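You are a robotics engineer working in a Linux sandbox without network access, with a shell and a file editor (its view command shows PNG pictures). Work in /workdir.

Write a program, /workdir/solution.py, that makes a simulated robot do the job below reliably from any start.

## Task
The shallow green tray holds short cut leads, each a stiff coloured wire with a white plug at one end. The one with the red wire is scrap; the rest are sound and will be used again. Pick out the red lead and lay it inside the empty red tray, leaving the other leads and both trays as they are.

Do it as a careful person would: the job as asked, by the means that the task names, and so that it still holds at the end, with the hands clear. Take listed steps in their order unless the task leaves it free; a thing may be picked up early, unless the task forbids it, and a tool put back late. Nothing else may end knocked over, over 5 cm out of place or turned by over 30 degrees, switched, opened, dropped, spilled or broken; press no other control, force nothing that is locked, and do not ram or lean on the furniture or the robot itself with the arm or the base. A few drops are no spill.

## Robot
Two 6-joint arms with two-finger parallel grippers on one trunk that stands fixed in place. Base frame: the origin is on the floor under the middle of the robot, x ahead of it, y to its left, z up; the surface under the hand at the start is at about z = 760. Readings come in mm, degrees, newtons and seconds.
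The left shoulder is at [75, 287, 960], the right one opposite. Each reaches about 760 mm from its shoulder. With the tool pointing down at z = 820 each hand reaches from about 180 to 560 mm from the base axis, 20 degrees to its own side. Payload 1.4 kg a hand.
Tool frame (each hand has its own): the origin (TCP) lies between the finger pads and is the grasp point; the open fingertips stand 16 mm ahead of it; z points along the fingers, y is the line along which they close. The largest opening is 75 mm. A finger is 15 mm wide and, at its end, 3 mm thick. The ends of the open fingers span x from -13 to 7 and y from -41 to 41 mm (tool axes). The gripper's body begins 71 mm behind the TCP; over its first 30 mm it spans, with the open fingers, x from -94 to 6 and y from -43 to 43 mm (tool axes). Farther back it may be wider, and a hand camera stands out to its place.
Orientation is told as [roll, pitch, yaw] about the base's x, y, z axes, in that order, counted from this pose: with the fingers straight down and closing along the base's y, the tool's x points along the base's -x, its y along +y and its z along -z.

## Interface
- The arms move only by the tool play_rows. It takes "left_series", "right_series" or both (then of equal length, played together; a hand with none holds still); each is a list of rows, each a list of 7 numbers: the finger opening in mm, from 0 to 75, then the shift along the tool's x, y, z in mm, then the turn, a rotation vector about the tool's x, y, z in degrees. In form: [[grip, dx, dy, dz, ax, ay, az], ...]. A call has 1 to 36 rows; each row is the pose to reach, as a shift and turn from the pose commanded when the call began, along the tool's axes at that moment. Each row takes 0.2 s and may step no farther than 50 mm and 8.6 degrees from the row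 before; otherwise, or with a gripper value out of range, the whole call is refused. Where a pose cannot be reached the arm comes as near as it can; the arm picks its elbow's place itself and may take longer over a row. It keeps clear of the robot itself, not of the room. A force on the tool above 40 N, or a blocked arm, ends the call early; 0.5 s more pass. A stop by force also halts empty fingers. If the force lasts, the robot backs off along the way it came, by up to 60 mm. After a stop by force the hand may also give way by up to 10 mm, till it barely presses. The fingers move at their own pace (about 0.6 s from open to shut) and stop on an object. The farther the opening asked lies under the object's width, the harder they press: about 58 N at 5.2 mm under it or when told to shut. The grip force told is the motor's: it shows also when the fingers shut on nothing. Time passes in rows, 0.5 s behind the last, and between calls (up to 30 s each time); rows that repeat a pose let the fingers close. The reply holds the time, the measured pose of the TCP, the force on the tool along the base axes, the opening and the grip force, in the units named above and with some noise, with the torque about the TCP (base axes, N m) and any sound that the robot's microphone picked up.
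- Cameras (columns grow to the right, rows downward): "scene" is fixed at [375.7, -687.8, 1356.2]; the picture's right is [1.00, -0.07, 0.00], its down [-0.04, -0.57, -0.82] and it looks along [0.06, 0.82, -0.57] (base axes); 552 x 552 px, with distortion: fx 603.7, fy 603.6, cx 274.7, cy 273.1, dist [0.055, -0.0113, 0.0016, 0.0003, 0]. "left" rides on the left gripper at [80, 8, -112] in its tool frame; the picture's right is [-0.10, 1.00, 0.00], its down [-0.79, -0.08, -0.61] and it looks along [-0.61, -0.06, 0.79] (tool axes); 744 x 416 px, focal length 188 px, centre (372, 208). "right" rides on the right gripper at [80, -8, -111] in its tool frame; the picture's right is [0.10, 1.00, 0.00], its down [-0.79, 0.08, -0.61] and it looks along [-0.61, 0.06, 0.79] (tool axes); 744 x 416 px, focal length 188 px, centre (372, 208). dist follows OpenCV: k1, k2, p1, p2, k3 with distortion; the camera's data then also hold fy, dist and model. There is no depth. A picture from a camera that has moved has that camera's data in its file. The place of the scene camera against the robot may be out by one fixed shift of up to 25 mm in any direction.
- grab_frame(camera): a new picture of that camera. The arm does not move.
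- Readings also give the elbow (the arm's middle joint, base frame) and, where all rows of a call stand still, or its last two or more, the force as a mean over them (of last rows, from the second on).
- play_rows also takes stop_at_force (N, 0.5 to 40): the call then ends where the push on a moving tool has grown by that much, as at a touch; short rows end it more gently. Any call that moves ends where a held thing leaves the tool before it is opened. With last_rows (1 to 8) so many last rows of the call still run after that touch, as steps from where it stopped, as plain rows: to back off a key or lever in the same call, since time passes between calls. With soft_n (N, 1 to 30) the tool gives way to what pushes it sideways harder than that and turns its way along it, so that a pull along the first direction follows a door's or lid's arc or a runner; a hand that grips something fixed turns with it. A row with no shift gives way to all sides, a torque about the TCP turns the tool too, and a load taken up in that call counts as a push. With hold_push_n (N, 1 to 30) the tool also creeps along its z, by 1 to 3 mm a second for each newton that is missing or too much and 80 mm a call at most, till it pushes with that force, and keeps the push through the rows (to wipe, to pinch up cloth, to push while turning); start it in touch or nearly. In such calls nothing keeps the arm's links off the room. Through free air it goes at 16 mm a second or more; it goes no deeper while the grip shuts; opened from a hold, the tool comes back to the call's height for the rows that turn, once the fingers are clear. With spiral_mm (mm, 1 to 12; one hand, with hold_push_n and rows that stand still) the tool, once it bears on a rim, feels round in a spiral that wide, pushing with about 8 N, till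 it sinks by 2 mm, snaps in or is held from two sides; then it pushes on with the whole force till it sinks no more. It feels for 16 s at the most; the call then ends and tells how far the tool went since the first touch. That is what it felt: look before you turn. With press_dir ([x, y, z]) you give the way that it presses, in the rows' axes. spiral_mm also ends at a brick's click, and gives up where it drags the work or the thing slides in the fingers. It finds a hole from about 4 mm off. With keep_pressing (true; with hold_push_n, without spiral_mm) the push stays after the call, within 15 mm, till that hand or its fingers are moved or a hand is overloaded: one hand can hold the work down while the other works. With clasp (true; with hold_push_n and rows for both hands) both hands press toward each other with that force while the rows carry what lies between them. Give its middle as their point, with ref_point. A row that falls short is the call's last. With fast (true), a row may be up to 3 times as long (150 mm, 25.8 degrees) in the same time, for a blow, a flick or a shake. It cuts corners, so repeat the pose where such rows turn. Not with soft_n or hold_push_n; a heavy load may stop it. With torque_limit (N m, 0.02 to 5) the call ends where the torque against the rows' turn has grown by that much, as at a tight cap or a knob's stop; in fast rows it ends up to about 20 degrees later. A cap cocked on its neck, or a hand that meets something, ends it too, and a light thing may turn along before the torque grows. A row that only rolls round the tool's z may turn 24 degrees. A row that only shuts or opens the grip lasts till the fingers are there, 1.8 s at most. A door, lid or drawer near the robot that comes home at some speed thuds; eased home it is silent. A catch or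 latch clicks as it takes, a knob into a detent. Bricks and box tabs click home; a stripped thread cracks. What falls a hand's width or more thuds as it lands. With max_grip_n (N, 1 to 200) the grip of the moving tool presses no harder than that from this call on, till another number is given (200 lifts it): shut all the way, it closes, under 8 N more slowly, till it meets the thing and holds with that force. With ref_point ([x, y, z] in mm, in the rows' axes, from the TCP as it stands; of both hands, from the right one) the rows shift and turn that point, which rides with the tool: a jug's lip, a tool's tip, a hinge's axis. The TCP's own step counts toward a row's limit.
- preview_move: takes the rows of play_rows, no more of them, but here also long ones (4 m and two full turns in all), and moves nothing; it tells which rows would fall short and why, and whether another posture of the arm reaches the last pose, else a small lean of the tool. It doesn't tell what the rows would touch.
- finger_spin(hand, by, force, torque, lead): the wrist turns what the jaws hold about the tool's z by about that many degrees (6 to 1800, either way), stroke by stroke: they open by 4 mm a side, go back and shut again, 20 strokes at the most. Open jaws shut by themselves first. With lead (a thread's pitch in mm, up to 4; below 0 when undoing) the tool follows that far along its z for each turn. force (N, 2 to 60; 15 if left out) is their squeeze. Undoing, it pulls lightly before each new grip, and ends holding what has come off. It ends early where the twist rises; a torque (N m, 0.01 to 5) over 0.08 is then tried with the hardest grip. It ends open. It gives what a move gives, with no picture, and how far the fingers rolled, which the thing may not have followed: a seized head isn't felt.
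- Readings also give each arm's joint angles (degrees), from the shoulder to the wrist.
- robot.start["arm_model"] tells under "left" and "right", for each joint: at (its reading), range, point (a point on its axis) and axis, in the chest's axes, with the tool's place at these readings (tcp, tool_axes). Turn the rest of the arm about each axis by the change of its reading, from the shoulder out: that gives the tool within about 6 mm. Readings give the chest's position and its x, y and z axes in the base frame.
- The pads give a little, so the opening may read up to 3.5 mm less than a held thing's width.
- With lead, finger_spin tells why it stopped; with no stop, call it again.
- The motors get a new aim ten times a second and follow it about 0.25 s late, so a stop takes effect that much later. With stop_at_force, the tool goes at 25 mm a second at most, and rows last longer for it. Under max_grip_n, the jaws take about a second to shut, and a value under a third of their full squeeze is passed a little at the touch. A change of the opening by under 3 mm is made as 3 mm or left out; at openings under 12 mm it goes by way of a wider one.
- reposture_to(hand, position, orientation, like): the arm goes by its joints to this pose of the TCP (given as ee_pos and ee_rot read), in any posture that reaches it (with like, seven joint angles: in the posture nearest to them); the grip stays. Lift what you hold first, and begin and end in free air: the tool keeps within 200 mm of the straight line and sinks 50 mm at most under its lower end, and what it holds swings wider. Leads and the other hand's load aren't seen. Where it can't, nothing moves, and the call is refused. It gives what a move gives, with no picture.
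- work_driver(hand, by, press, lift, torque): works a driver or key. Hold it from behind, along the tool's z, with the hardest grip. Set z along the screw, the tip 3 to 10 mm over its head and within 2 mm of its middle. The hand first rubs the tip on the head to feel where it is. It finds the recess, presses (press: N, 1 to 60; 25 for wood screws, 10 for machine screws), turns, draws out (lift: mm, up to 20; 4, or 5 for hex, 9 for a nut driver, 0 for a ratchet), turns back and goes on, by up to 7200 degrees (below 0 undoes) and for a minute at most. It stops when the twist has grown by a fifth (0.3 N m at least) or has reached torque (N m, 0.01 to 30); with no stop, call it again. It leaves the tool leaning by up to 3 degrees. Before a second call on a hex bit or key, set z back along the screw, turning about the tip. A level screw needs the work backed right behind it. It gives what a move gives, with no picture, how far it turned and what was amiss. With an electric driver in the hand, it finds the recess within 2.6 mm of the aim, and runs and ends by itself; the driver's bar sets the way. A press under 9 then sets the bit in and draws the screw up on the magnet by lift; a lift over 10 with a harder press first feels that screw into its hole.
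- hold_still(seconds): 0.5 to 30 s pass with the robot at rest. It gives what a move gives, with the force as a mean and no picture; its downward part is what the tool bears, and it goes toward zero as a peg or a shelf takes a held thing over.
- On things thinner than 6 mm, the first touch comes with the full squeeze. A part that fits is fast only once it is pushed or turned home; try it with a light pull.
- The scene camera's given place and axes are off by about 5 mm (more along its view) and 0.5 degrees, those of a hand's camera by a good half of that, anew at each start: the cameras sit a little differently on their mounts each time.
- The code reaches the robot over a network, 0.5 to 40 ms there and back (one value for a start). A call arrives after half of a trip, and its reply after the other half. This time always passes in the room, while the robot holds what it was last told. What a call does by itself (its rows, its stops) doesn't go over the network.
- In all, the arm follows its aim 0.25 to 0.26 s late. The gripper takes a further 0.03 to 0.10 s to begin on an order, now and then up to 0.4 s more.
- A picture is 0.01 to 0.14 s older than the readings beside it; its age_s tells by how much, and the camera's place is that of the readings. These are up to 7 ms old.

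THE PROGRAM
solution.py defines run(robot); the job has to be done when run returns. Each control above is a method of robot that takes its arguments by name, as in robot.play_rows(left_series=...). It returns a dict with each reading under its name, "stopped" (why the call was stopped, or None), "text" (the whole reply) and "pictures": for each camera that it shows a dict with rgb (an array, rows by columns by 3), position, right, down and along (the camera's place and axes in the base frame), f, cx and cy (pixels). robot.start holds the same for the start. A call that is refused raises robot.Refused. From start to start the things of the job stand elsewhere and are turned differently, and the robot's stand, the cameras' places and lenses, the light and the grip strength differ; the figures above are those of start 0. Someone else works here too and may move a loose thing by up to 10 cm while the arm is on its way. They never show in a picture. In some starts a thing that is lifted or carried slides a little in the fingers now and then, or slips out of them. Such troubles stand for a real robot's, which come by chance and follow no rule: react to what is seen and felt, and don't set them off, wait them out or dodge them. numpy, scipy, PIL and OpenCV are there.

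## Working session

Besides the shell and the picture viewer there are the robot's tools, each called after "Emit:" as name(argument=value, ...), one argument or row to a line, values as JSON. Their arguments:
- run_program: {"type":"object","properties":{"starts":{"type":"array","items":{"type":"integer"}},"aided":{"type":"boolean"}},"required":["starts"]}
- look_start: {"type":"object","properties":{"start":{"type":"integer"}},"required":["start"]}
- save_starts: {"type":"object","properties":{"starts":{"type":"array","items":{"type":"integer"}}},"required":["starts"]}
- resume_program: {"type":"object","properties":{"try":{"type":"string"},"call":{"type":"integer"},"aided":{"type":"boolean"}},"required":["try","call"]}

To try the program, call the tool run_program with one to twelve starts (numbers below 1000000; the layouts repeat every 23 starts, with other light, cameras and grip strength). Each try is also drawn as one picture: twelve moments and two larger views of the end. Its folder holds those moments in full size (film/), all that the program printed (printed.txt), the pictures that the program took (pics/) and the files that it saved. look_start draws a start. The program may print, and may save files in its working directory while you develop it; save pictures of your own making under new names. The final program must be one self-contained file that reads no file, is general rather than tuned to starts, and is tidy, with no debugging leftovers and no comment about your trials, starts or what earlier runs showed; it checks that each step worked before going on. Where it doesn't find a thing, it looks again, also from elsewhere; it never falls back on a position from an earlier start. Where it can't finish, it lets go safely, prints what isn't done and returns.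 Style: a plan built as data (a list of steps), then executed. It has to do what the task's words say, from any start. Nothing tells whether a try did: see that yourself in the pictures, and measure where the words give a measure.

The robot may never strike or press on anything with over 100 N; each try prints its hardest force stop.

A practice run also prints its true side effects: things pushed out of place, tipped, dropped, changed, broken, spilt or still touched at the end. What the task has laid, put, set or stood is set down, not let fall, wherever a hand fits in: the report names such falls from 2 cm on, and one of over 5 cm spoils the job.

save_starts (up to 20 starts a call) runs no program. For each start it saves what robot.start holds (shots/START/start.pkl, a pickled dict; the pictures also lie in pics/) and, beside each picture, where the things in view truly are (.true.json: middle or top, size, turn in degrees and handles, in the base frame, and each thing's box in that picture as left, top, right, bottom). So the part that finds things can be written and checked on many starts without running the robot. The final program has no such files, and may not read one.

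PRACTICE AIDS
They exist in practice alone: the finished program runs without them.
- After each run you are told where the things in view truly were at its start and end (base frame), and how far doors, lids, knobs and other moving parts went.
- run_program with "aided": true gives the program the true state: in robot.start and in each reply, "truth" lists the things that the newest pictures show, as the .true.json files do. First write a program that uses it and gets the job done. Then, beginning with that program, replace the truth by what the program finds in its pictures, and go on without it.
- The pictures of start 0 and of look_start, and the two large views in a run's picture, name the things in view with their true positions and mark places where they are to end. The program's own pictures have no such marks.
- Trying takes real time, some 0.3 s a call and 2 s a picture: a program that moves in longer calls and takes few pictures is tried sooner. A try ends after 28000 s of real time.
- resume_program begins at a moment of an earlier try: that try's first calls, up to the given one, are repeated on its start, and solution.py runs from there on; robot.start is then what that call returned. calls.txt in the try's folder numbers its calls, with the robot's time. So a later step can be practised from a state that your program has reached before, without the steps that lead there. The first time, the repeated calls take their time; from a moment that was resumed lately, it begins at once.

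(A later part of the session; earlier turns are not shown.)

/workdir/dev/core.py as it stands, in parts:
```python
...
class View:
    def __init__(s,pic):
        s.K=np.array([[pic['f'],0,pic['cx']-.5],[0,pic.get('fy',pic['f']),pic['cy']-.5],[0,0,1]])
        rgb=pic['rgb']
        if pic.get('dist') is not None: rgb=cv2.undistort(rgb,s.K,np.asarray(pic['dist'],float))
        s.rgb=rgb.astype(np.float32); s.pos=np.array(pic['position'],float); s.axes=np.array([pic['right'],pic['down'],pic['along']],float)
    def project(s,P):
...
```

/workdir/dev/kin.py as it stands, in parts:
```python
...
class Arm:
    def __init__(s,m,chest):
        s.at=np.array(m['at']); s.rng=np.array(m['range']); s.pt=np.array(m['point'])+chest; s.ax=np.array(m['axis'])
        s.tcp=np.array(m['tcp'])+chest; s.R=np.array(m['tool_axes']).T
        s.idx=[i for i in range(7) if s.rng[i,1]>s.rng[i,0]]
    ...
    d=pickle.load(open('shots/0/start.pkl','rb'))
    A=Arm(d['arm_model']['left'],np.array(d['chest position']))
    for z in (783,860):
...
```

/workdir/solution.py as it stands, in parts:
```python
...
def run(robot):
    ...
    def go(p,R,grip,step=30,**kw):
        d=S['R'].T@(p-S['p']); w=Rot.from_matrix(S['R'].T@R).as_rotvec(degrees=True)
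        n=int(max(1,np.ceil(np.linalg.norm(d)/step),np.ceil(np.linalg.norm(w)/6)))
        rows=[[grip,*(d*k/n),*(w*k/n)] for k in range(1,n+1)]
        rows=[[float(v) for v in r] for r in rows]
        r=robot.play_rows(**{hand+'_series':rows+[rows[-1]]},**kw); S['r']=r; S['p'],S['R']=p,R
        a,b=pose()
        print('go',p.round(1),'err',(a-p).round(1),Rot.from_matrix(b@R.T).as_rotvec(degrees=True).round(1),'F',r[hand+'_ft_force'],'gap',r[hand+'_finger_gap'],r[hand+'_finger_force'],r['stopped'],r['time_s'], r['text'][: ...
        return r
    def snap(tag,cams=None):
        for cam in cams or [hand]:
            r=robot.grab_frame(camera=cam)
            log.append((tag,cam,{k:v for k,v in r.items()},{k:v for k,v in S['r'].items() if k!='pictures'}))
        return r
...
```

```bash
cd /workdir; cat > main.py <<'EOF'
"""Pick the red lead out of the green tray and lay it in the red tray.

The motor readings miss the hand's true pose by millimetres and degrees, so every
hand picture is levelled against a tray's rim, the camera is located against the
fingers that it sees, and all fine moves are made from what that camera measures.
Lengths are in mm, angles in degrees, forces in N.
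"""
import copy
import itertools
from collections import namedtuple

import cv2
import numpy as np
from scipy.spatial.transform import Rotation

# ---------------------------------------------------------------- the things

TABLE = 760.0
BENCH = ((140, 1000), (-520, 520))      # x and y range in which things are looked for
TRAY_FLOOR, TRAY_RIM, TRAY_LIP, TRAY_INSET = 4.0, 12.0, 10.0, 8.5
TrayKind = namedtuple("TrayKind", "name channel half height")
GREEN = TrayKind("green tray", 1, np.array([100.0, 110.0]), 20.0)
RED = TrayKind("red tray", 0, np.array([120.0, 100.0]), 45.0)

# A lead's frame sits in the middle of its plug, with x along the wire and z up.
PLUG = np.array([15.0, 9.0, 8.0])       # half sizes
WIRE_RADIUS, WIRE_END, LEAD_END = 3.0, 112.0, 125.0

# ---------------------------------------------------------------- the robot

UP = np.array([0.0, 0.0, 1.0])
FINGERS_DOWN = np.diag([-1.0, 1.0, -1.0])
# Tool frame; y counts outward from a finger's inner face.
FINGERTIP = np.array([7.0, 0.0, 16.0])
FINGER_OUTLINE = np.array([(-41.7, 0, -35), (-3.6, 0, 16), (7, 1.4, 16), (7, 5, -6), (7, 16.4, -38)])
FINGER_ROOT = np.array([(7, 30, -71), (-60, 0, -60), (-60, 30, -71)])
CAMERA, CAMERA_RADIUS = np.array([80.0, 0.0, -112.0]), 20.0
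WIDE, NARROW, SHUT = 75.0, 33.0, 0.0    # finger openings
GRIP_FORCE = 35.0
TOUCH_FORCE = 10.0
TILTS = (20, 24, 28, 32, 36, 39, 42)    # leaning the fingers forward lengthens the reach
PARK = np.array([270.0, 340.0, 1020.0])
CARRY_HEIGHT = TABLE + RED.height + 35  # of the plug's middle
ATTEMPTS = 6


class Trouble(Exception):
    """A step did not work."""


# ---------------------------------------------------------------- geometry

def turn(x=0.0, y=0.0, z=0.0):
    """The rotation with this rotation vector."""
    return cv2.Rodrigues(np.radians([x, y, z], dtype=float))[0]


class Pose:
    """A place and an orientation; `a @ b` chains poses, `a(points)` maps points."""

    def __init__(self, at, axes=np.eye(3)):
        self.at, self.axes = np.array(at, float), np.array(axes, float)

    def __call__(self, points):
        return np.asarray(points) @ self.axes.T + self.at

    def __matmul__(self, other):
        return Pose(self(other.at), self.axes @ other.axes)

    def inverse(self):
        return Pose(-self.at @ self.axes, self.axes.T)

    def shifted(self, shift):
        return Pose(self.at + shift, self.axes)

    @property
    def yaw(self):
        return np.degrees(np.arctan2(self.axes[1, 0], self.axes[0, 0]))


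def levelling(error, pivot):
    """The correction for a (height, roll, pitch) error, turning about `pivot`."""
    axes = turn(error[1], error[2])
    return Pose(pivot - axes @ pivot + error[0] * UP, axes)


def depth_inside(kind, tray, points):
    """How far inside a tray's walls the points lie, seen from above."""
    return (kind.half - TRAY_RIM - np.abs(tray.inverse()(points)[..., :2])).min(-1)


# ---------------------------------------------------------------- pictures

class View:
    """An undistorted picture and the pose of its camera."""

    def __init__(self, picture):
        self.lens = np.array([[picture["f"], 0, picture["cx"] - 0.5],
                              [0, picture.get("fy", picture["f"]), picture["cy"] - 0.5], [0, 0, 1]])
        rgb = np.ascontiguousarray(picture["rgb"])
        if picture.get("dist") is not None:
            rgb = cv2.undistort(rgb, self.lens, np.asarray(picture["dist"], float))
        self.rgb = rgb.astype(np.float32)
        self.pose = Pose(picture["position"], np.column_stack([picture[k] for k in ("right", "down", "along")]))

    def moved(self, motion):
        view = copy.copy(self)
        view.pose = motion @ self.pose
        return view

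    def project(self, points):
        rays = self.pose.inverse()(points) @ self.lens.T
        return rays[..., :2] / np.maximum(rays[..., 2:], 1e-3)

    def ground(self, z):
        """Where each pixel's ray meets height z, and whether that is on the bench."""
        rows, columns = np.indices(self.rgb.shape[:2])
        rays = np.stack([columns, rows, np.ones_like(rows)], -1) @ np.linalg.inv(self.lens).T @ self.pose.axes.T
        points = self.pose.at + rays * (z - self.pose.at[2]) / np.minimum(rays[..., 2:], -1e-6)
        low, high = np.transpose(BENCH)
        return points, ((points[..., :2] > low) & (points[..., :2] < high)).all(-1)

    def excess(self, channel):
        """By how much one colour outweighs the other two."""
        return self.rgb[..., channel] - np.delete(self.rgb, channel, -1).max(-1)

    def redness(self):
        """0 for anything not red, 1 for clearly red, whatever the brightness."""
        return np.clip(self.excess(0) / (self.rgb[..., 0] + 20) / 0.35, 0, 1)


def sample(image, pixels):
    pixels = pixels.astype(np.float32)
    return cv2.remap(image, pixels[..., 0], pixels[..., 1], cv2.INTER_LINEAR, borderMode=cv2.BORDER_REPLICATE)


class Edges:
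    """Points on a model's edges. Each edge is (start, end, outward, weight per feature image),
    and the features are expected to fall off in the outward direction."""

    def __init__(self, edges, count):
        start, end, outward, weights = (np.array(column, float) for column in zip(*edges))
        span = (end - start)[:, None]
        on = start[:, None] + span * ((np.arange(count) + 0.5) / count)[:, None]
        self.points = np.stack([on, on + 0.001 * span, on + 0.05 * outward[:, None]]).reshape(3, -1, 3)
        self.weights = np.repeat(weights, count, 0)

    def fit(self, draw, features, guess, spread, scales):
        """Find the parameters at which draw(parameters, points) lays the edges on the picture's.

        `spread` is how far each parameter may be from `guess`; `scales` are the search widths in
        pixels, coarse to fine. Returns the parameters and the mean edge contrast (0 to 1)."""
        random = np.random.default_rng(0)
        spread, found = np.array(spread, float), np.zeros(len(guess))
        size = features[0].shape[::-1]
        score = 0.0
        for scale in scales:
            values = guess + found * spread
            on, ahead, outward = draw(values, self.points)
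            seen = ((on > 2) & (on < np.subtract(size, 3))).all(1)
            if seen.mean() < 0.4:
                return values, 0.0
            normal = (ahead - on)[:, ::-1] * (1, -1)
            normal *= (np.sign(((outward - on) * normal).sum(1)) / (np.hypot(*normal.T) + 1e-12))[:, None]
            slope = np.column_stack([((draw(values + 0.01 * step, self.points[0]) - on) * normal).sum(1) / 0.01
                                     for step in np.diag(spread)])[seen]
            across = on[seen, None] + normal[seen, None] * (np.arange(-72, 73) * scale / 8)[:, None]
            table = 0
            for feature, weights in zip(features, self.weights[seen].T / self.weights[seen].sum()):
                profile = sample(cv2.GaussianBlur(feature, (0, 0), scale / 2), across)
                fall = profile[:, :-16] - profile[:, 16:]
                table = table + np.maximum(fall / (np.abs(fall) + 1), -0.2) * weights[:, None]
            table[:, [0, -1]] = 0
            shape = np.linalg.cholesky(np.linalg.inv(slope.T @ slope / len(slope) / scale ** 2 + np.eye(len(found))))
            best = np.zeros(len(found))
            for radius in (1.5, 1.0, 0.7, 0.45, 0.3, 0.2, 0.12, 0.07):
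                trials = best + radius * random.standard_normal((300, len(found))) @ shape.T
                bins = np.clip(np.rint(trials @ slope.T * 8 / scale) + 64, 0, 128).astype(int)
                scores = table[np.arange(len(slope)), bins].sum(1) - 0.004 * ((found + trials) ** 2).sum(1)
                best, score = trials[np.argsort(scores)[-8:]].mean(0), scores.max()
            found = found + best
        return guess + found * spread, score


def camera_offset(view, tool, gap):
    """Where the hand camera sits against its stated place (tool axes), from the fingers' outlines."""
    edges = []
    for side in (1, -1):
        corners = (FINGER_OUTLINE + (0, gap / 2, 0)) * (1, side, 1)
        edges += [(corners[i], corners[i + 1], (0, side * way, 0), [1]) for i, way in enumerate((-1, -1, 1, 1))]
    brightest, local = view.rgb.max(-1), view.moved(tool.inverse())
    dark_grey = (2 * view.rgb.min(-1) - 3 * brightest) / 25
    return Edges(edges, 14).fit(lambda offset, points: local.project(points - offset),
                                [dark_grey], np.zeros(3), (3, 3, 3), (5, 3, 2, 1.2, 1.2))


def tray_edges(kind, eye):
    """The edges of a tray that show from `eye` (tray frame); weights are for shading and outline."""
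    edges = []
    outline = 1.0 if kind is RED else 0.0   # a green outline is unreliable on a green bench
    for axis, sign in itertools.product((0, 1), (1, -1)):
        out, along = sign * np.eye(3)[axis], np.eye(3)[1 - axis]
        away = eye @ out - kind.half[axis]
        lip_shows = away > 10
        foot_shows = lip_shows and TRAY_INSET * (eye[2] - kind.height) < 0.8 * away * (kind.height - TRAY_LIP)
        lines = [(0, kind.height, out, (1, outline * (not lip_shows))), (TRAY_RIM, kind.height, -out, (0.5, 0))]
        if lip_shows:
            lines.append((0, kind.height - TRAY_LIP, -UP, (0.7, outline * (not foot_shows))))
        if foot_shows:
            lines.append((TRAY_INSET, 0, -UP, (0.4, outline)))
        for inset, z, outward, weights in lines:
            middle, reach = out * (kind.half[axis] - inset) + z * UP, along * (kind.half[1 - axis] - inset)
            edges.append((middle - reach, middle + reach, outward, weights))
    return Edges(edges, 24)


def tray_patch(view, kind):
    """The pixels of the largest patch in a tray's colour, and where they lie at rim height."""
    points, on_bench = view.ground(TABLE + kind.height)
    if not on_bench.any():
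        return on_bench, points
    if kind is RED:
        mask = cv2.morphologyEx(np.uint8(on_bench & (view.redness() > 0.4)), cv2.MORPH_OPEN, np.ones((7, 7)))
    else:
        green = cv2.GaussianBlur(view.excess(1), (0, 0), 1)
        mask = np.uint8(on_bench & (green > max(30, 0.58 * np.percentile(green[on_bench], 99.5))))
    joined = cv2.dilate(mask, np.ones((9, 9)))
    labels = cv2.connectedComponents(joined)[1]
    return (labels == np.bincount(labels[mask > 0], minlength=1).argmax()) & (mask > 0), points


def tray_guesses(view, kind):
    """Rough poses (x, y, yaw) that lay the tray over its patch, which may be partly hidden."""
    mask, points = tray_patch(view, kind)
    if mask.sum() < 300:
        return []
    middle, size, angle = cv2.minAreaRect(points[mask][:, :2].astype(np.float32))
    guesses = []
    for quarter, corner in itertools.product((0, 1), ((0, 0), (1, 1), (1, -1), (-1, 1), (-1, -1))):
        spare = np.array(size) / 2 - np.roll(kind.half, quarter)
        guesses.append((*(middle + turn(z=angle)[:2, :2] @ (spare * corner)), angle + 90 * quarter))
    return guesses


Sighting = namedtuple("Sighting", "tray error score")


def find_tray(view, kind, pivot, error, doubt, expected=None):
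    """A tray's pose together with the view's (height, roll, pitch) error about `pivot`, or None."""
    features = [(view.rgb[..., kind.channel] + 2 * view.excess(kind.channel)) / 60, 4 * view.redness()]

    def place(values):
        return Pose((values[0], values[1], TABLE), turn(z=values[2]))

    def draw(values, points):
        return view.moved(levelling(values[3:], pivot)).project(place(values)(points))

    def fit(values, scales):
        edges = tray_edges(kind, place(values).inverse()(view.pose.at))
        return edges.fit(draw, features, np.r_[values[:3], error], (25, 25, 6, *doubt), scales)

    guesses = tray_guesses(view.moved(levelling(error, pivot)), kind)
    if expected is not None:
        guesses.append((*expected.at[:2], expected.yaw))
    rough = sorted((fit(guess, (12, 8, 5, 3)) for guess in guesses), key=lambda result: -result[1])
    fine = [fit(values, (8, 5, 3, 2, 1.2, 1.2)) for values, _ in rough[:3]]
    values, score = max(fine, key=lambda result: result[1], default=(None, 0))
    return Sighting(place(values), values[3:], score) if score > 0.36 else None


def lead_edges():
    """The top of the plug (first feature) and the sides of the wire (second feature)."""
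    x, y, z = PLUG
    edges = []
    for side in (1, -1):
        edges += [((side * x, -y, z), (side * x, y, z), (side, 0, 0), (1, 0)),
                  ((-x, side * y, z), (x, side * y, z), (0, side, 0), (1, 0)),
                  ((40, side * WIRE_RADIUS, 0), (WIRE_END - 5, side * WIRE_RADIUS, 0), (0, side, 0), (0, 2))]
    return Edges(edges, 12)


def fit_lead(view, guess, scales=(4, 3, 2, 1.2, 1.2)):
    """Refine the pose of the lead lying near `guess`; returns it with its score."""
    def place(values):
        return guess @ Pose((values[0], values[1], 0), turn(z=values[2]))

    features = [view.rgb.min(-1) / 30, (view.rgb[..., 0] - view.rgb[..., 1]) / 40]
    values, score = lead_edges().fit(lambda values, points: view.project(place(values)(points)),
                                     features, np.zeros(3), (8, 6, 5), scales)
    return place(values), score


def lead_guess(view, z):
    """The pose at height z where a thin red line best meets a white plug, and how well (0 to 1)."""
    cell, cells = 2.0, 560
    on_bench = view.ground(z)[1]
    red = view.redness() * on_bench
    darkest = view.rgb.min(-1)
    white = np.clip((2.5 * darkest - 1.5 * view.rgb.max(-1)) / 110, 0, 1) * on_bench
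    best = (0.0, None)
    for yaw in range(0, 180, 4):
        axes = turn(z=yaw)
        grid = Pose(np.r_[np.mean(BENCH, 1), z] - axes @ (cell * cells / 2, cell * cells / 2, 0), axes)

        def flatten(image, height, patch):
            local = view.pose.inverse() @ grid.shifted(height * UP)
            warp = view.lens @ np.column_stack([cell * local.axes[:, :2], local.at])
            flags = cv2.INTER_LINEAR | cv2.WARP_INVERSE_MAP
            return cv2.blur(cv2.warpPerspective(image, warp, (cells, cells), flags=flags), patch)

        line = flatten(red, 0, (41, 1))
        line -= np.maximum(np.roll(line, 5, 0), np.roll(line, -5, 0))
        plug = flatten(white, PLUG[2], (13, 7))
        for way in (1, -1):
            match = plug * np.roll(line, -way * 33, 1)
            _, score, _, (column, row) = cv2.minMaxLoc(match)
            if score > best[0]:
                best = (score, grid @ Pose((cell * column, cell * row, 0), turn(z=90 - 90 * way)))
    return best[::-1]


def find_lead(view, trays):
    """The red lead's pose, lying in one of the trays or on the bench, or None."""
    lead, match = lead_guess(view, TABLE + TRAY_FLOOR + PLUG[2])
    if match < 0.2:
        return None
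    if trays and all(depth_inside(kind, tray, lead.at) < -TRAY_RIM for kind, tray in trays.items()):
        lead = lead.shifted(-TRAY_FLOOR * UP)
    lead, score = fit_lead(view, lead)
    return lead if score > 0.3 else None


# ---------------------------------------------------------------- the arms

class Arm:
    """One arm. Poses given to and by its methods are true ones, as far as its camera has told."""

    def __init__(self, robot, hand):
        self.robot, self.hand = robot, hand
        self.side = 1 if hand == "left" else -1
        self.reply = robot.start
        self.grip = self.gap
        self.error = np.zeros(3)            # height, roll and pitch that the readings miss
        self.offsets = []                   # measurements of the camera's place on its mount
        model = robot.start["arm_model"][hand]
        joints = np.array(model["point"]) + robot.start["chest position"]
        tool = Pose(np.add(model["tcp"], robot.start["chest position"]), np.transpose(model["tool_axes"]))
        self.base = np.r_[joints[0, :2], joints[1, 2]]
        self.shoulder_out = np.linalg.norm(joints[1] - self.base)
        self.length = np.linalg.norm(joints[3] - joints[1]) + np.linalg.norm(joints[4] - joints[3])
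        self.wrist_link = (joints[4] - joints[5]) @ -tool.axes[:, 2]
        self.wrist = tool.inverse()(joints[4]) + self.wrist_link * UP

    @property
    def gap(self):
        return self.reply[self.hand + "_finger_gap"]

    @property
    def reading(self):
        angles = Rotation.from_euler("xyz", self.reply[self.hand + "_ee_rot"], degrees=True)
        return Pose(self.reply[self.hand + "_ee_pos"], angles.as_matrix() @ FINGERS_DOWN)

    @property
    def pose(self):
        return levelling(self.error, self.reading.at) @ self.reading

    def spare_reach(self, places, axes):
        """How much farther the arm could stretch with the tool at these places."""
        axes = turn(*self.error[1:]).T @ axes
        wrist = places - self.error[0] * UP + axes @ self.wrist - self.base
        out = np.hypot(wrist[..., 0], wrist[..., 1])
        lean = np.arctan2(wrist[..., :2] @ axes[:2, 2] / out, -axes[2, 2])
        return self.length - np.hypot(out - self.shoulder_out - self.wrist_link * np.sin(lean),
                                      wrist[..., 2] + self.wrist_link * np.cos(lean))

    def rows_to(self, goal, step):
        way = self.pose.inverse() @ goal
        angles = Rotation.from_matrix(way.axes).as_rotvec(degrees=True)
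        count = int(np.clip(np.ceil(max(np.linalg.norm(way.at) / step, np.linalg.norm(angles) / 6)), 1, 35))
        shares = [*(np.arange(1, count + 1) / count), 1.0]
        return [[self.grip, *(share * np.r_[way.at, angles]).tolist()] for share in shares]

    def play(self, rows, **options):
        try:
            self.reply = self.robot.play_rows(**{self.hand + "_series": rows}, **options)
        except self.robot.Refused as refusal:
            raise Trouble(f"the {self.hand} arm refused a move ({refusal})") from None
        return self.reply["stopped"]

    def move(self, goal, step=30.0, within=20.0):
        """Go straight to `goal` through free air."""
        for _ in range(3):
            stopped = self.play(self.rows_to(goal, step))
            if stopped:
                raise Trouble(f"the {self.hand} arm was stopped ({stopped})")
            if np.linalg.norm(self.pose.at - goal.at) < within:
                return
        if np.linalg.norm(self.pose.at - goal.at) > max(within, 12):
            raise Trouble(f"the {self.hand} arm fell short of its goal")

    def feel(self, goal):
        """Go slowly to `goal`; tells whether a touch ended the move."""
        return bool(self.play(self.rows_to(goal, 5.0), stop_at_force=TOUCH_FORCE))

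    def set_grip(self, opening, **options):
        self.grip = opening
        self.play([[opening, 0, 0, 0, 0, 0, 0]] * 4, **options)

    def rise(self, z):
        """Go straight up, if the tool is lower than z."""
        if self.pose.at[2] < z:
            self.move(self.pose.shifted((z - self.pose.at[2]) * UP), step=15.0)

    def park(self):
        self.rise(TABLE + 150)
        self.move(Pose(PARK * (1, self.side, 1), FINGERS_DOWN), step=40.0)

    def look(self):
        """A picture from the hand camera, placed against the fingers but not yet levelled."""
        view = View(self.robot.grab_frame(camera=self.hand)["pictures"][self.hand])
        if self.gap > WIDE - 5:
            offset, score = camera_offset(view, self.reading, self.gap)
            if score > 0.45:
                self.offsets.append(offset)
        offset = np.median(self.offsets, 0) if self.offsets else np.zeros(3)
        return view.moved(Pose(self.reading.axes @ offset))


def grasp(tilt):
    """The tool's pose in the lead's frame, with the fingertips low on the sides of the plug."""
    axes = turn(y=-tilt) @ FINGERS_DOWN
    return Pose((4 - PLUG[2]) * UP - axes @ FINGERTIP, axes)


Placing = namedtuple("Placing", "merit lead")


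def best_placing(arm, tray, hold, pitches=(0,), rolls=(0,)):
    """Where to lay the lead, held with the tool at `hold` in its frame, or None.

    Weighs room from the tray's walls against the arm's spare reach, and prefers the lead level."""
    lead_points = np.array([*itertools.product(*zip(PLUG, -PLUG)), (LEAD_END, 0, -WIRE_RADIUS)])
    finger = np.vstack([np.linspace(FINGER_OUTLINE[2], FINGER_OUTLINE[4], 10),
                        np.linspace(FINGER_OUTLINE[4], FINGER_ROOT[0], 6),
                        np.linspace(FINGER_OUTLINE[1], FINGER_ROOT[2], 10)]) + (0, NARROW / 2, 0)
    body = np.vstack([lead_points, hold(finger), hold(finger * (1, -1, 1))])
    room = RED.half - TRAY_RIM
    spots = np.array([(x, y, 0) for x in np.arange(-room[0], room[0], 4) for y in np.arange(-room[1], room[1], 4)])
    best = None
    for yaw, pitch, roll in itertools.product(range(-40, 41, 8), pitches, rolls):
        axes = turn(z=yaw) @ turn(y=-pitch) @ turn(x=roll)
        points = body @ axes.T
        height = TRAY_FLOOR - points[:, 2].min()
        low = (points[points[:, 2] + height < RED.height + 8] @ tray.axes)[:, :2]
        clear = np.minimum(room - spots[:, :2] - low.max(0), room + spots[:, :2] + low.min(0)).min(1)
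        plugs = tray(spots + height * UP)
        tool = Pose((0, 0, 0), axes) @ hold
        spare = np.minimum(*(arm.spare_reach(plugs + tool.at + lift * UP, tool.axes) for lift in (0, 55)))
        camera = plugs + tool(CAMERA)
        near_rim = np.abs(depth_inside(RED, tray, camera) + TRAY_RIM / 2) < TRAY_RIM + CAMERA_RADIUS + 15
        below = TABLE + np.where(near_rim, RED.height, GREEN.height)
        usable = (clear > 5) & (spare > 3) & (camera[:, 2] - CAMERA_RADIUS > below + 5)
        merit = -40 * np.exp(-clear / 12) - 40 * np.exp(-spare / 14) - 0.6 * abs(pitch) - 0.3 * abs(roll)
        merit = np.where(usable, merit - 0.03 * abs(yaw), -np.inf)
        if usable.any() and (best is None or merit.max() > best.merit):
            best = Placing(merit.max(), Pose(plugs[merit.argmax()], axes))
    return best


# ---------------------------------------------------------------- the job

class Job:
    """What is known so far, and the steps of the plan."""

    def __init__(self, robot):
        self.robot = robot
        self.arms = [Arm(robot, hand) for hand in ("left", "right")]
        self.arm = None
        self.trays = {}
        self.lead = None        # where the lead lies, or lay before it was picked up
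        self.tilt = None
        self.hold = None        # the tool's pose in the lead's frame while the lead is held

    def scene_view(self):
        """A scene picture, corrected by the trays that it shows."""
        view = View(self.robot.grab_frame(camera="scene")["pictures"]["scene"])
        pivot, error = view.pose.at, np.zeros(3)
        self.trays = {}
        for kind in (RED, GREEN):
            seen = find_tray(view, kind, pivot, error, (12, 0.3, 0.3) if not self.trays else (0.1, 0.01, 0.01))
            print("scene", kind.name, seen and (seen.tray.at.round(), round(seen.tray.yaw), seen.error.round(1), round(seen.score, 2)))  # DEV
            if seen:
                self.trays[kind], error = seen.tray, seen.error
        return view.moved(levelling(error, pivot))

    def hand_view(self, kind):
        """A hand picture, levelled against this tray; also tells whether the tray was seen."""
        arm = self.arm
        view = arm.look()
        seen = find_tray(view, kind, arm.reading.at, arm.error, (6, 3, 3), self.trays.get(kind))
        print("hand", kind.name, seen and (seen.tray.at.round(), round(seen.tray.yaw), seen.error.round(1), round(seen.score, 2)))  # DEV
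        if seen:
            self.trays[kind], arm.error = seen.tray, seen.error
        return view.moved(levelling(arm.error, arm.reading.at)), bool(seen)

    def choose(self, arms):
        """Choose the arm and the tilt of the grasp that suit the red tray's place."""
        options = []
        for arm, tilt in itertools.product(arms, TILTS):
            placing = best_placing(arm, self.trays[RED], grasp(tilt), rolls=(0, -12, 12))
            if placing:
                options.append((placing.merit - 0.012 * (tilt - TILTS[0]) ** 2, arm, tilt))
        merit, self.arm, self.tilt = max(options, key=lambda option: option[0], default=(0, None, TILTS[-1]))
        self.arm = self.arm or max(arms, key=lambda arm: arm.side * self.trays[RED].at[1])
        print("choose", self.arm.hand, self.tilt, round(merit, 1))  # DEV

    def survey(self):
        for _ in range(2):
            view = self.scene_view()
            self.lead = find_lead(view, self.trays)
            print("scene lead", self.lead and (self.lead.at.round(), round(self.lead.yaw)))  # DEV
            if self.lead and RED in self.trays:
                return
            for arm in self.arms:
                arm.park()
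        raise Trouble("the red lead or the red tray is not to be seen")

    def make_room(self):
        self.choose(self.arms)
        for arm in self.arms:
            if arm is not self.arm:
                arm.park()

    def above_lead(self, height):
        return (self.lead @ grasp(self.tilt)).shifted(height * UP)

    def relocate_lead(self):
        view, _ = self.hand_view(GREEN)
        self.lead = find_lead(view, self.trays)
        if self.lead is None:
            raise Trouble("the hand camera does not see the red lead")
        miss = self.lead.inverse()(self.arm.pose.at) - grasp(self.tilt).at
        print("  lead", self.lead.at.round(1), round(self.lead.yaw, 1), "miss", miss.round(1))  # DEV
        return miss

    def inspect(self):
        self.arm.grip = WIDE
        self.arm.move(self.above_lead(120))
        green = self.trays.get(GREEN)
        self.relocate_lead()
        print("  mount", np.round(self.arm.offsets, 1))  # DEV
        if green:
            self.trays[RED] = self.trays[RED].shifted(self.trays[GREEN].at - green.at)
        self.choose([self.arm])

    def line_up(self):
        self.arm.grip = NARROW
        height = 60
        for _ in range(8):
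            self.arm.move(self.above_lead(height), step=15.0)
            miss = self.relocate_lead()
            if height < 60 and abs(miss[0]) < 5 and abs(miss[1]) < 2.5:
                return
            height = 26 if np.hypot(*miss[:2]) < 15 else 60
        raise Trouble("the fingers would not line up with the plug")

    def take(self):
        arm = self.arm
        for _ in range(3):
            touched = arm.feel(self.above_lead(0))
            miss = self.lead.inverse()(arm.pose.at) - grasp(self.tilt).at
            print("  down", touched, miss.round(1), arm.reply[arm.hand + "_ft_force"])  # DEV
            if miss[2] < 2.5:
                break
        view, _ = self.hand_view(GREEN)
        lead, score = fit_lead(view, self.lead)
        print("  at grasp", (lead.inverse()(arm.pose.at) - grasp(self.tilt).at).round(1), round(score, 2))  # DEV
        arm.set_grip(SHUT, max_grip_n=GRIP_FORCE)
        print("  gap", arm.gap, arm.reply[arm.hand + "_finger_force"])  # DEV
        self.check_grip()
        tool = self.lead.inverse() @ arm.pose
        self.hold = Pose(tool.at * (1, 0, 1), grasp(self.tilt).axes)

    def check_grip(self):
        if abs(self.arm.gap - 2 * PLUG[1]) > 5:
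            self.hold = None
            raise Trouble("the plug is not between the fingers")

    def carry_to(self, lead, **options):
        self.arm.move(lead @ self.hold, **options)
        self.check_grip()

    def lift(self):
        self.carry_to(self.lead.shifted((CARRY_HEIGHT - self.lead.at[2]) * UP), step=15.0, within=7.0)
        self.arm.look()  # DEV

    def placing(self):
        placing = best_placing(self.arm, self.trays[RED], self.hold, (0, 4, 8), (0, -10, 10, -20, 20))
        if placing is None:
            raise Trouble("the red tray is out of reach")
        lead = placing.lead
        print("  placing", round(placing.merit, 1), lead.at.round(), Rotation.from_matrix(lead.axes).as_euler("ZYX", degrees=True).round())  # DEV
        return lead

    def carry(self):
        goal = self.placing()
        self.carry_to(goal.shifted((CARRY_HEIGHT - goal.at[2]) * UP - 30 * goal.axes[:, 0] * (1, 1, 0)), step=20.0)
        for _ in range(4):
            if not self.hand_view(RED)[1]:
                raise Trouble("the hand camera does not see the red tray")
            self.goal = self.placing()
            here = self.arm.pose @ self.hold.inverse()
            if np.hypot(*(here.at - self.goal.at)[:2]) < 8:
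                return
            self.carry_to(self.goal.shifted(55 * UP), step=15.0)
        raise Trouble("the lead would not line up over the red tray")

    def set_down(self):
        arm = self.arm
        for _ in range(3):
            touched = arm.feel(self.goal @ self.hold)
            miss = (arm.pose @ self.hold.inverse()).at - self.goal.at
            print("  down", touched, miss.round(1), arm.reply[arm.hand + "_ft_force"])  # DEV
            self.check_grip()
            if miss[2] < 2:
                break
        self.hand_view(RED)

    def let_go(self):
        self.hold = None
        self.arm.set_grip(NARROW)
        self.arm.rise(CARRY_HEIGHT)

    def confirm(self):
        self.hand_view(RED)
        arm = self.arm
        arm.grip = WIDE
        arm.move(Pose(self.goal.at * (1, 1, 0) + (-130, 0, 940), turn(y=-20) @ FINGERS_DOWN))
        self.hand_view(RED)
        arm.park()
        self.scene_view()

    def back_off(self):
        if self.arm:
            self.arm.look()  # DEV
            self.arm.set_grip(NARROW)
            self.arm.park()


PLAN = [
    ("find the red lead and the red tray", Job.survey),
    ("choose an arm and move the other aside", Job.make_room),
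    ("look at the lead from above", Job.inspect),
    ("line the fingers up with the plug", Job.line_up),
    ("take the plug", Job.take),
    ("lift the lead out", Job.lift),
    ("carry it over the red tray", Job.carry),
    ("set it down", Job.set_down),
    ("let go", Job.let_go),
    ("check that it lies in the red tray", Job.confirm),
]


def run(robot):
    job = Job(robot)
    for _ in range(ATTEMPTS):
        try:
            for name, step in PLAN:
                print("--", name, job.arms[0].reply["time_s"])  # DEV
                step(job)
        except Trouble as trouble:
            print(f"Could not {name}: {trouble}.")
            job.back_off()
        else:
            print("Done: the red lead lies in the red tray.")
            return
    print("Not done: the red lead is not in the red tray.")
EOF
cat > dev/recorder.py <<'EOF'


class _Recorder:
    def __init__(self, robot):
        self._r, self.start, self.Refused, self.log = robot, robot.start, robot.Refused, [("start", {}, dict(robot.start))]
    def __getattr__(self, name):
        def call(**kw):
            r = getattr(self._r, name)(**kw)
            self.log.append((name, kw, dict(r)))
            odd = [l for l in r["text"].split("\n") if not l.startswith(("left_", "right_", "time_s", "chest", "taken")) and "joints allow" not in l]
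            if odd or r["stopped"]: print("  ! call", len(self.log) - 1, r["stopped"], odd)
            return r
        return call
_run = run
def run(robot):
    import pickle, io, contextlib, traceback
    rec = _Recorder(robot); buf = io.StringIO()
    np.set_printoptions(suppress=True, linewidth=200, legacy="1.25")
    try:
        with contextlib.redirect_stdout(buf): _run(rec)
    except Exception: buf.write(traceback.format_exc()); print(traceback.format_exc()[-400:])
    open("trace.txt", "w").write(buf.getvalue())
    pickle.dump(rec.log, open("log.pkl", "wb"))
    print("\n".join(l[:200] for l in buf.getvalue().split("\n") if l.startswith(("Could", "Done", "Not", "  !"))))
EOF
cat > dev/build.sh <<'EOF'
cd /workdir
if [ "$1" = final ]; then grep -v '# DEV$' main.py > solution.py; else cat main.py dev/recorder.py > solution.py; fi
python3 -c "import solution"
EOF
sh dev/build.sh
cat > dev/t7.py <<'EOF'
import pickle,sys,json,time; sys.path.insert(0,'.')
from main import *
import main
np.set_printoptions(suppress=True,precision=1,linewidth=200,legacy='1.25')
class Fake:
    def __init__(s,d): s.start=d
    def grab_frame(s,camera): return s.start
import io,contextlib
for s in range(40):
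    d=pickle.load(open(f'shots/{s}/start.pkl','rb'))
    T=json.load(open(f'shots/{s}/pics/000_scene.true.json'))['things']
    rd=[t for t in T if t['name']=='red reject tray'][0]; c=np.array(T[0]['centre'])
    J=Job(Fake(d)); t=time.time(); b=io.StringIO()
    with contextlib.redirect_stdout(b): v=J.scene_view()
    sc=[l.split()[-1] for l in b.getvalue().strip().split('\n')]
    g,m=lead_guess(v,772); l,ls=fit_lead(v,g); t=time.time()-t
    R=J.trays.get(RED); G=J.trays.get(GREEN); b=io.StringIO()
    if R:
        with contextlib.redirect_stdout(b): J.choose(J.arms)
    print(s,'red',R and (R.at-rd['top'])[:2],R and round((R.yaw-rd['yaw']+90)%180-90),'green',G and (G.at-c)[:2],G and round((G.yaw+90)%180-90),*sc,'lead',(l.at-c+[55,0,0])[:2],round(l.yaw),'%.2f %.2f %.1fs'%(m,ls,t),b.getvalue().strip()[7:])
EOF
python3 dev/t7.py
```

```text
Traceback (most recent call last):
  File "/workdir/dev/t7.py", line 14, in <module>
    with contextlib.redirect_stdout(b): v=J.scene_view()
                                          ~~~~~~~~~~~~^^
  File "/workdir/main.py", line 493, in scene_view
    self.trays[kind], error = seen.tray, seen.error
    ~~~~~~~~~~^^^^^^
TypeError: unhashable type: 'numpy.ndarray'
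```

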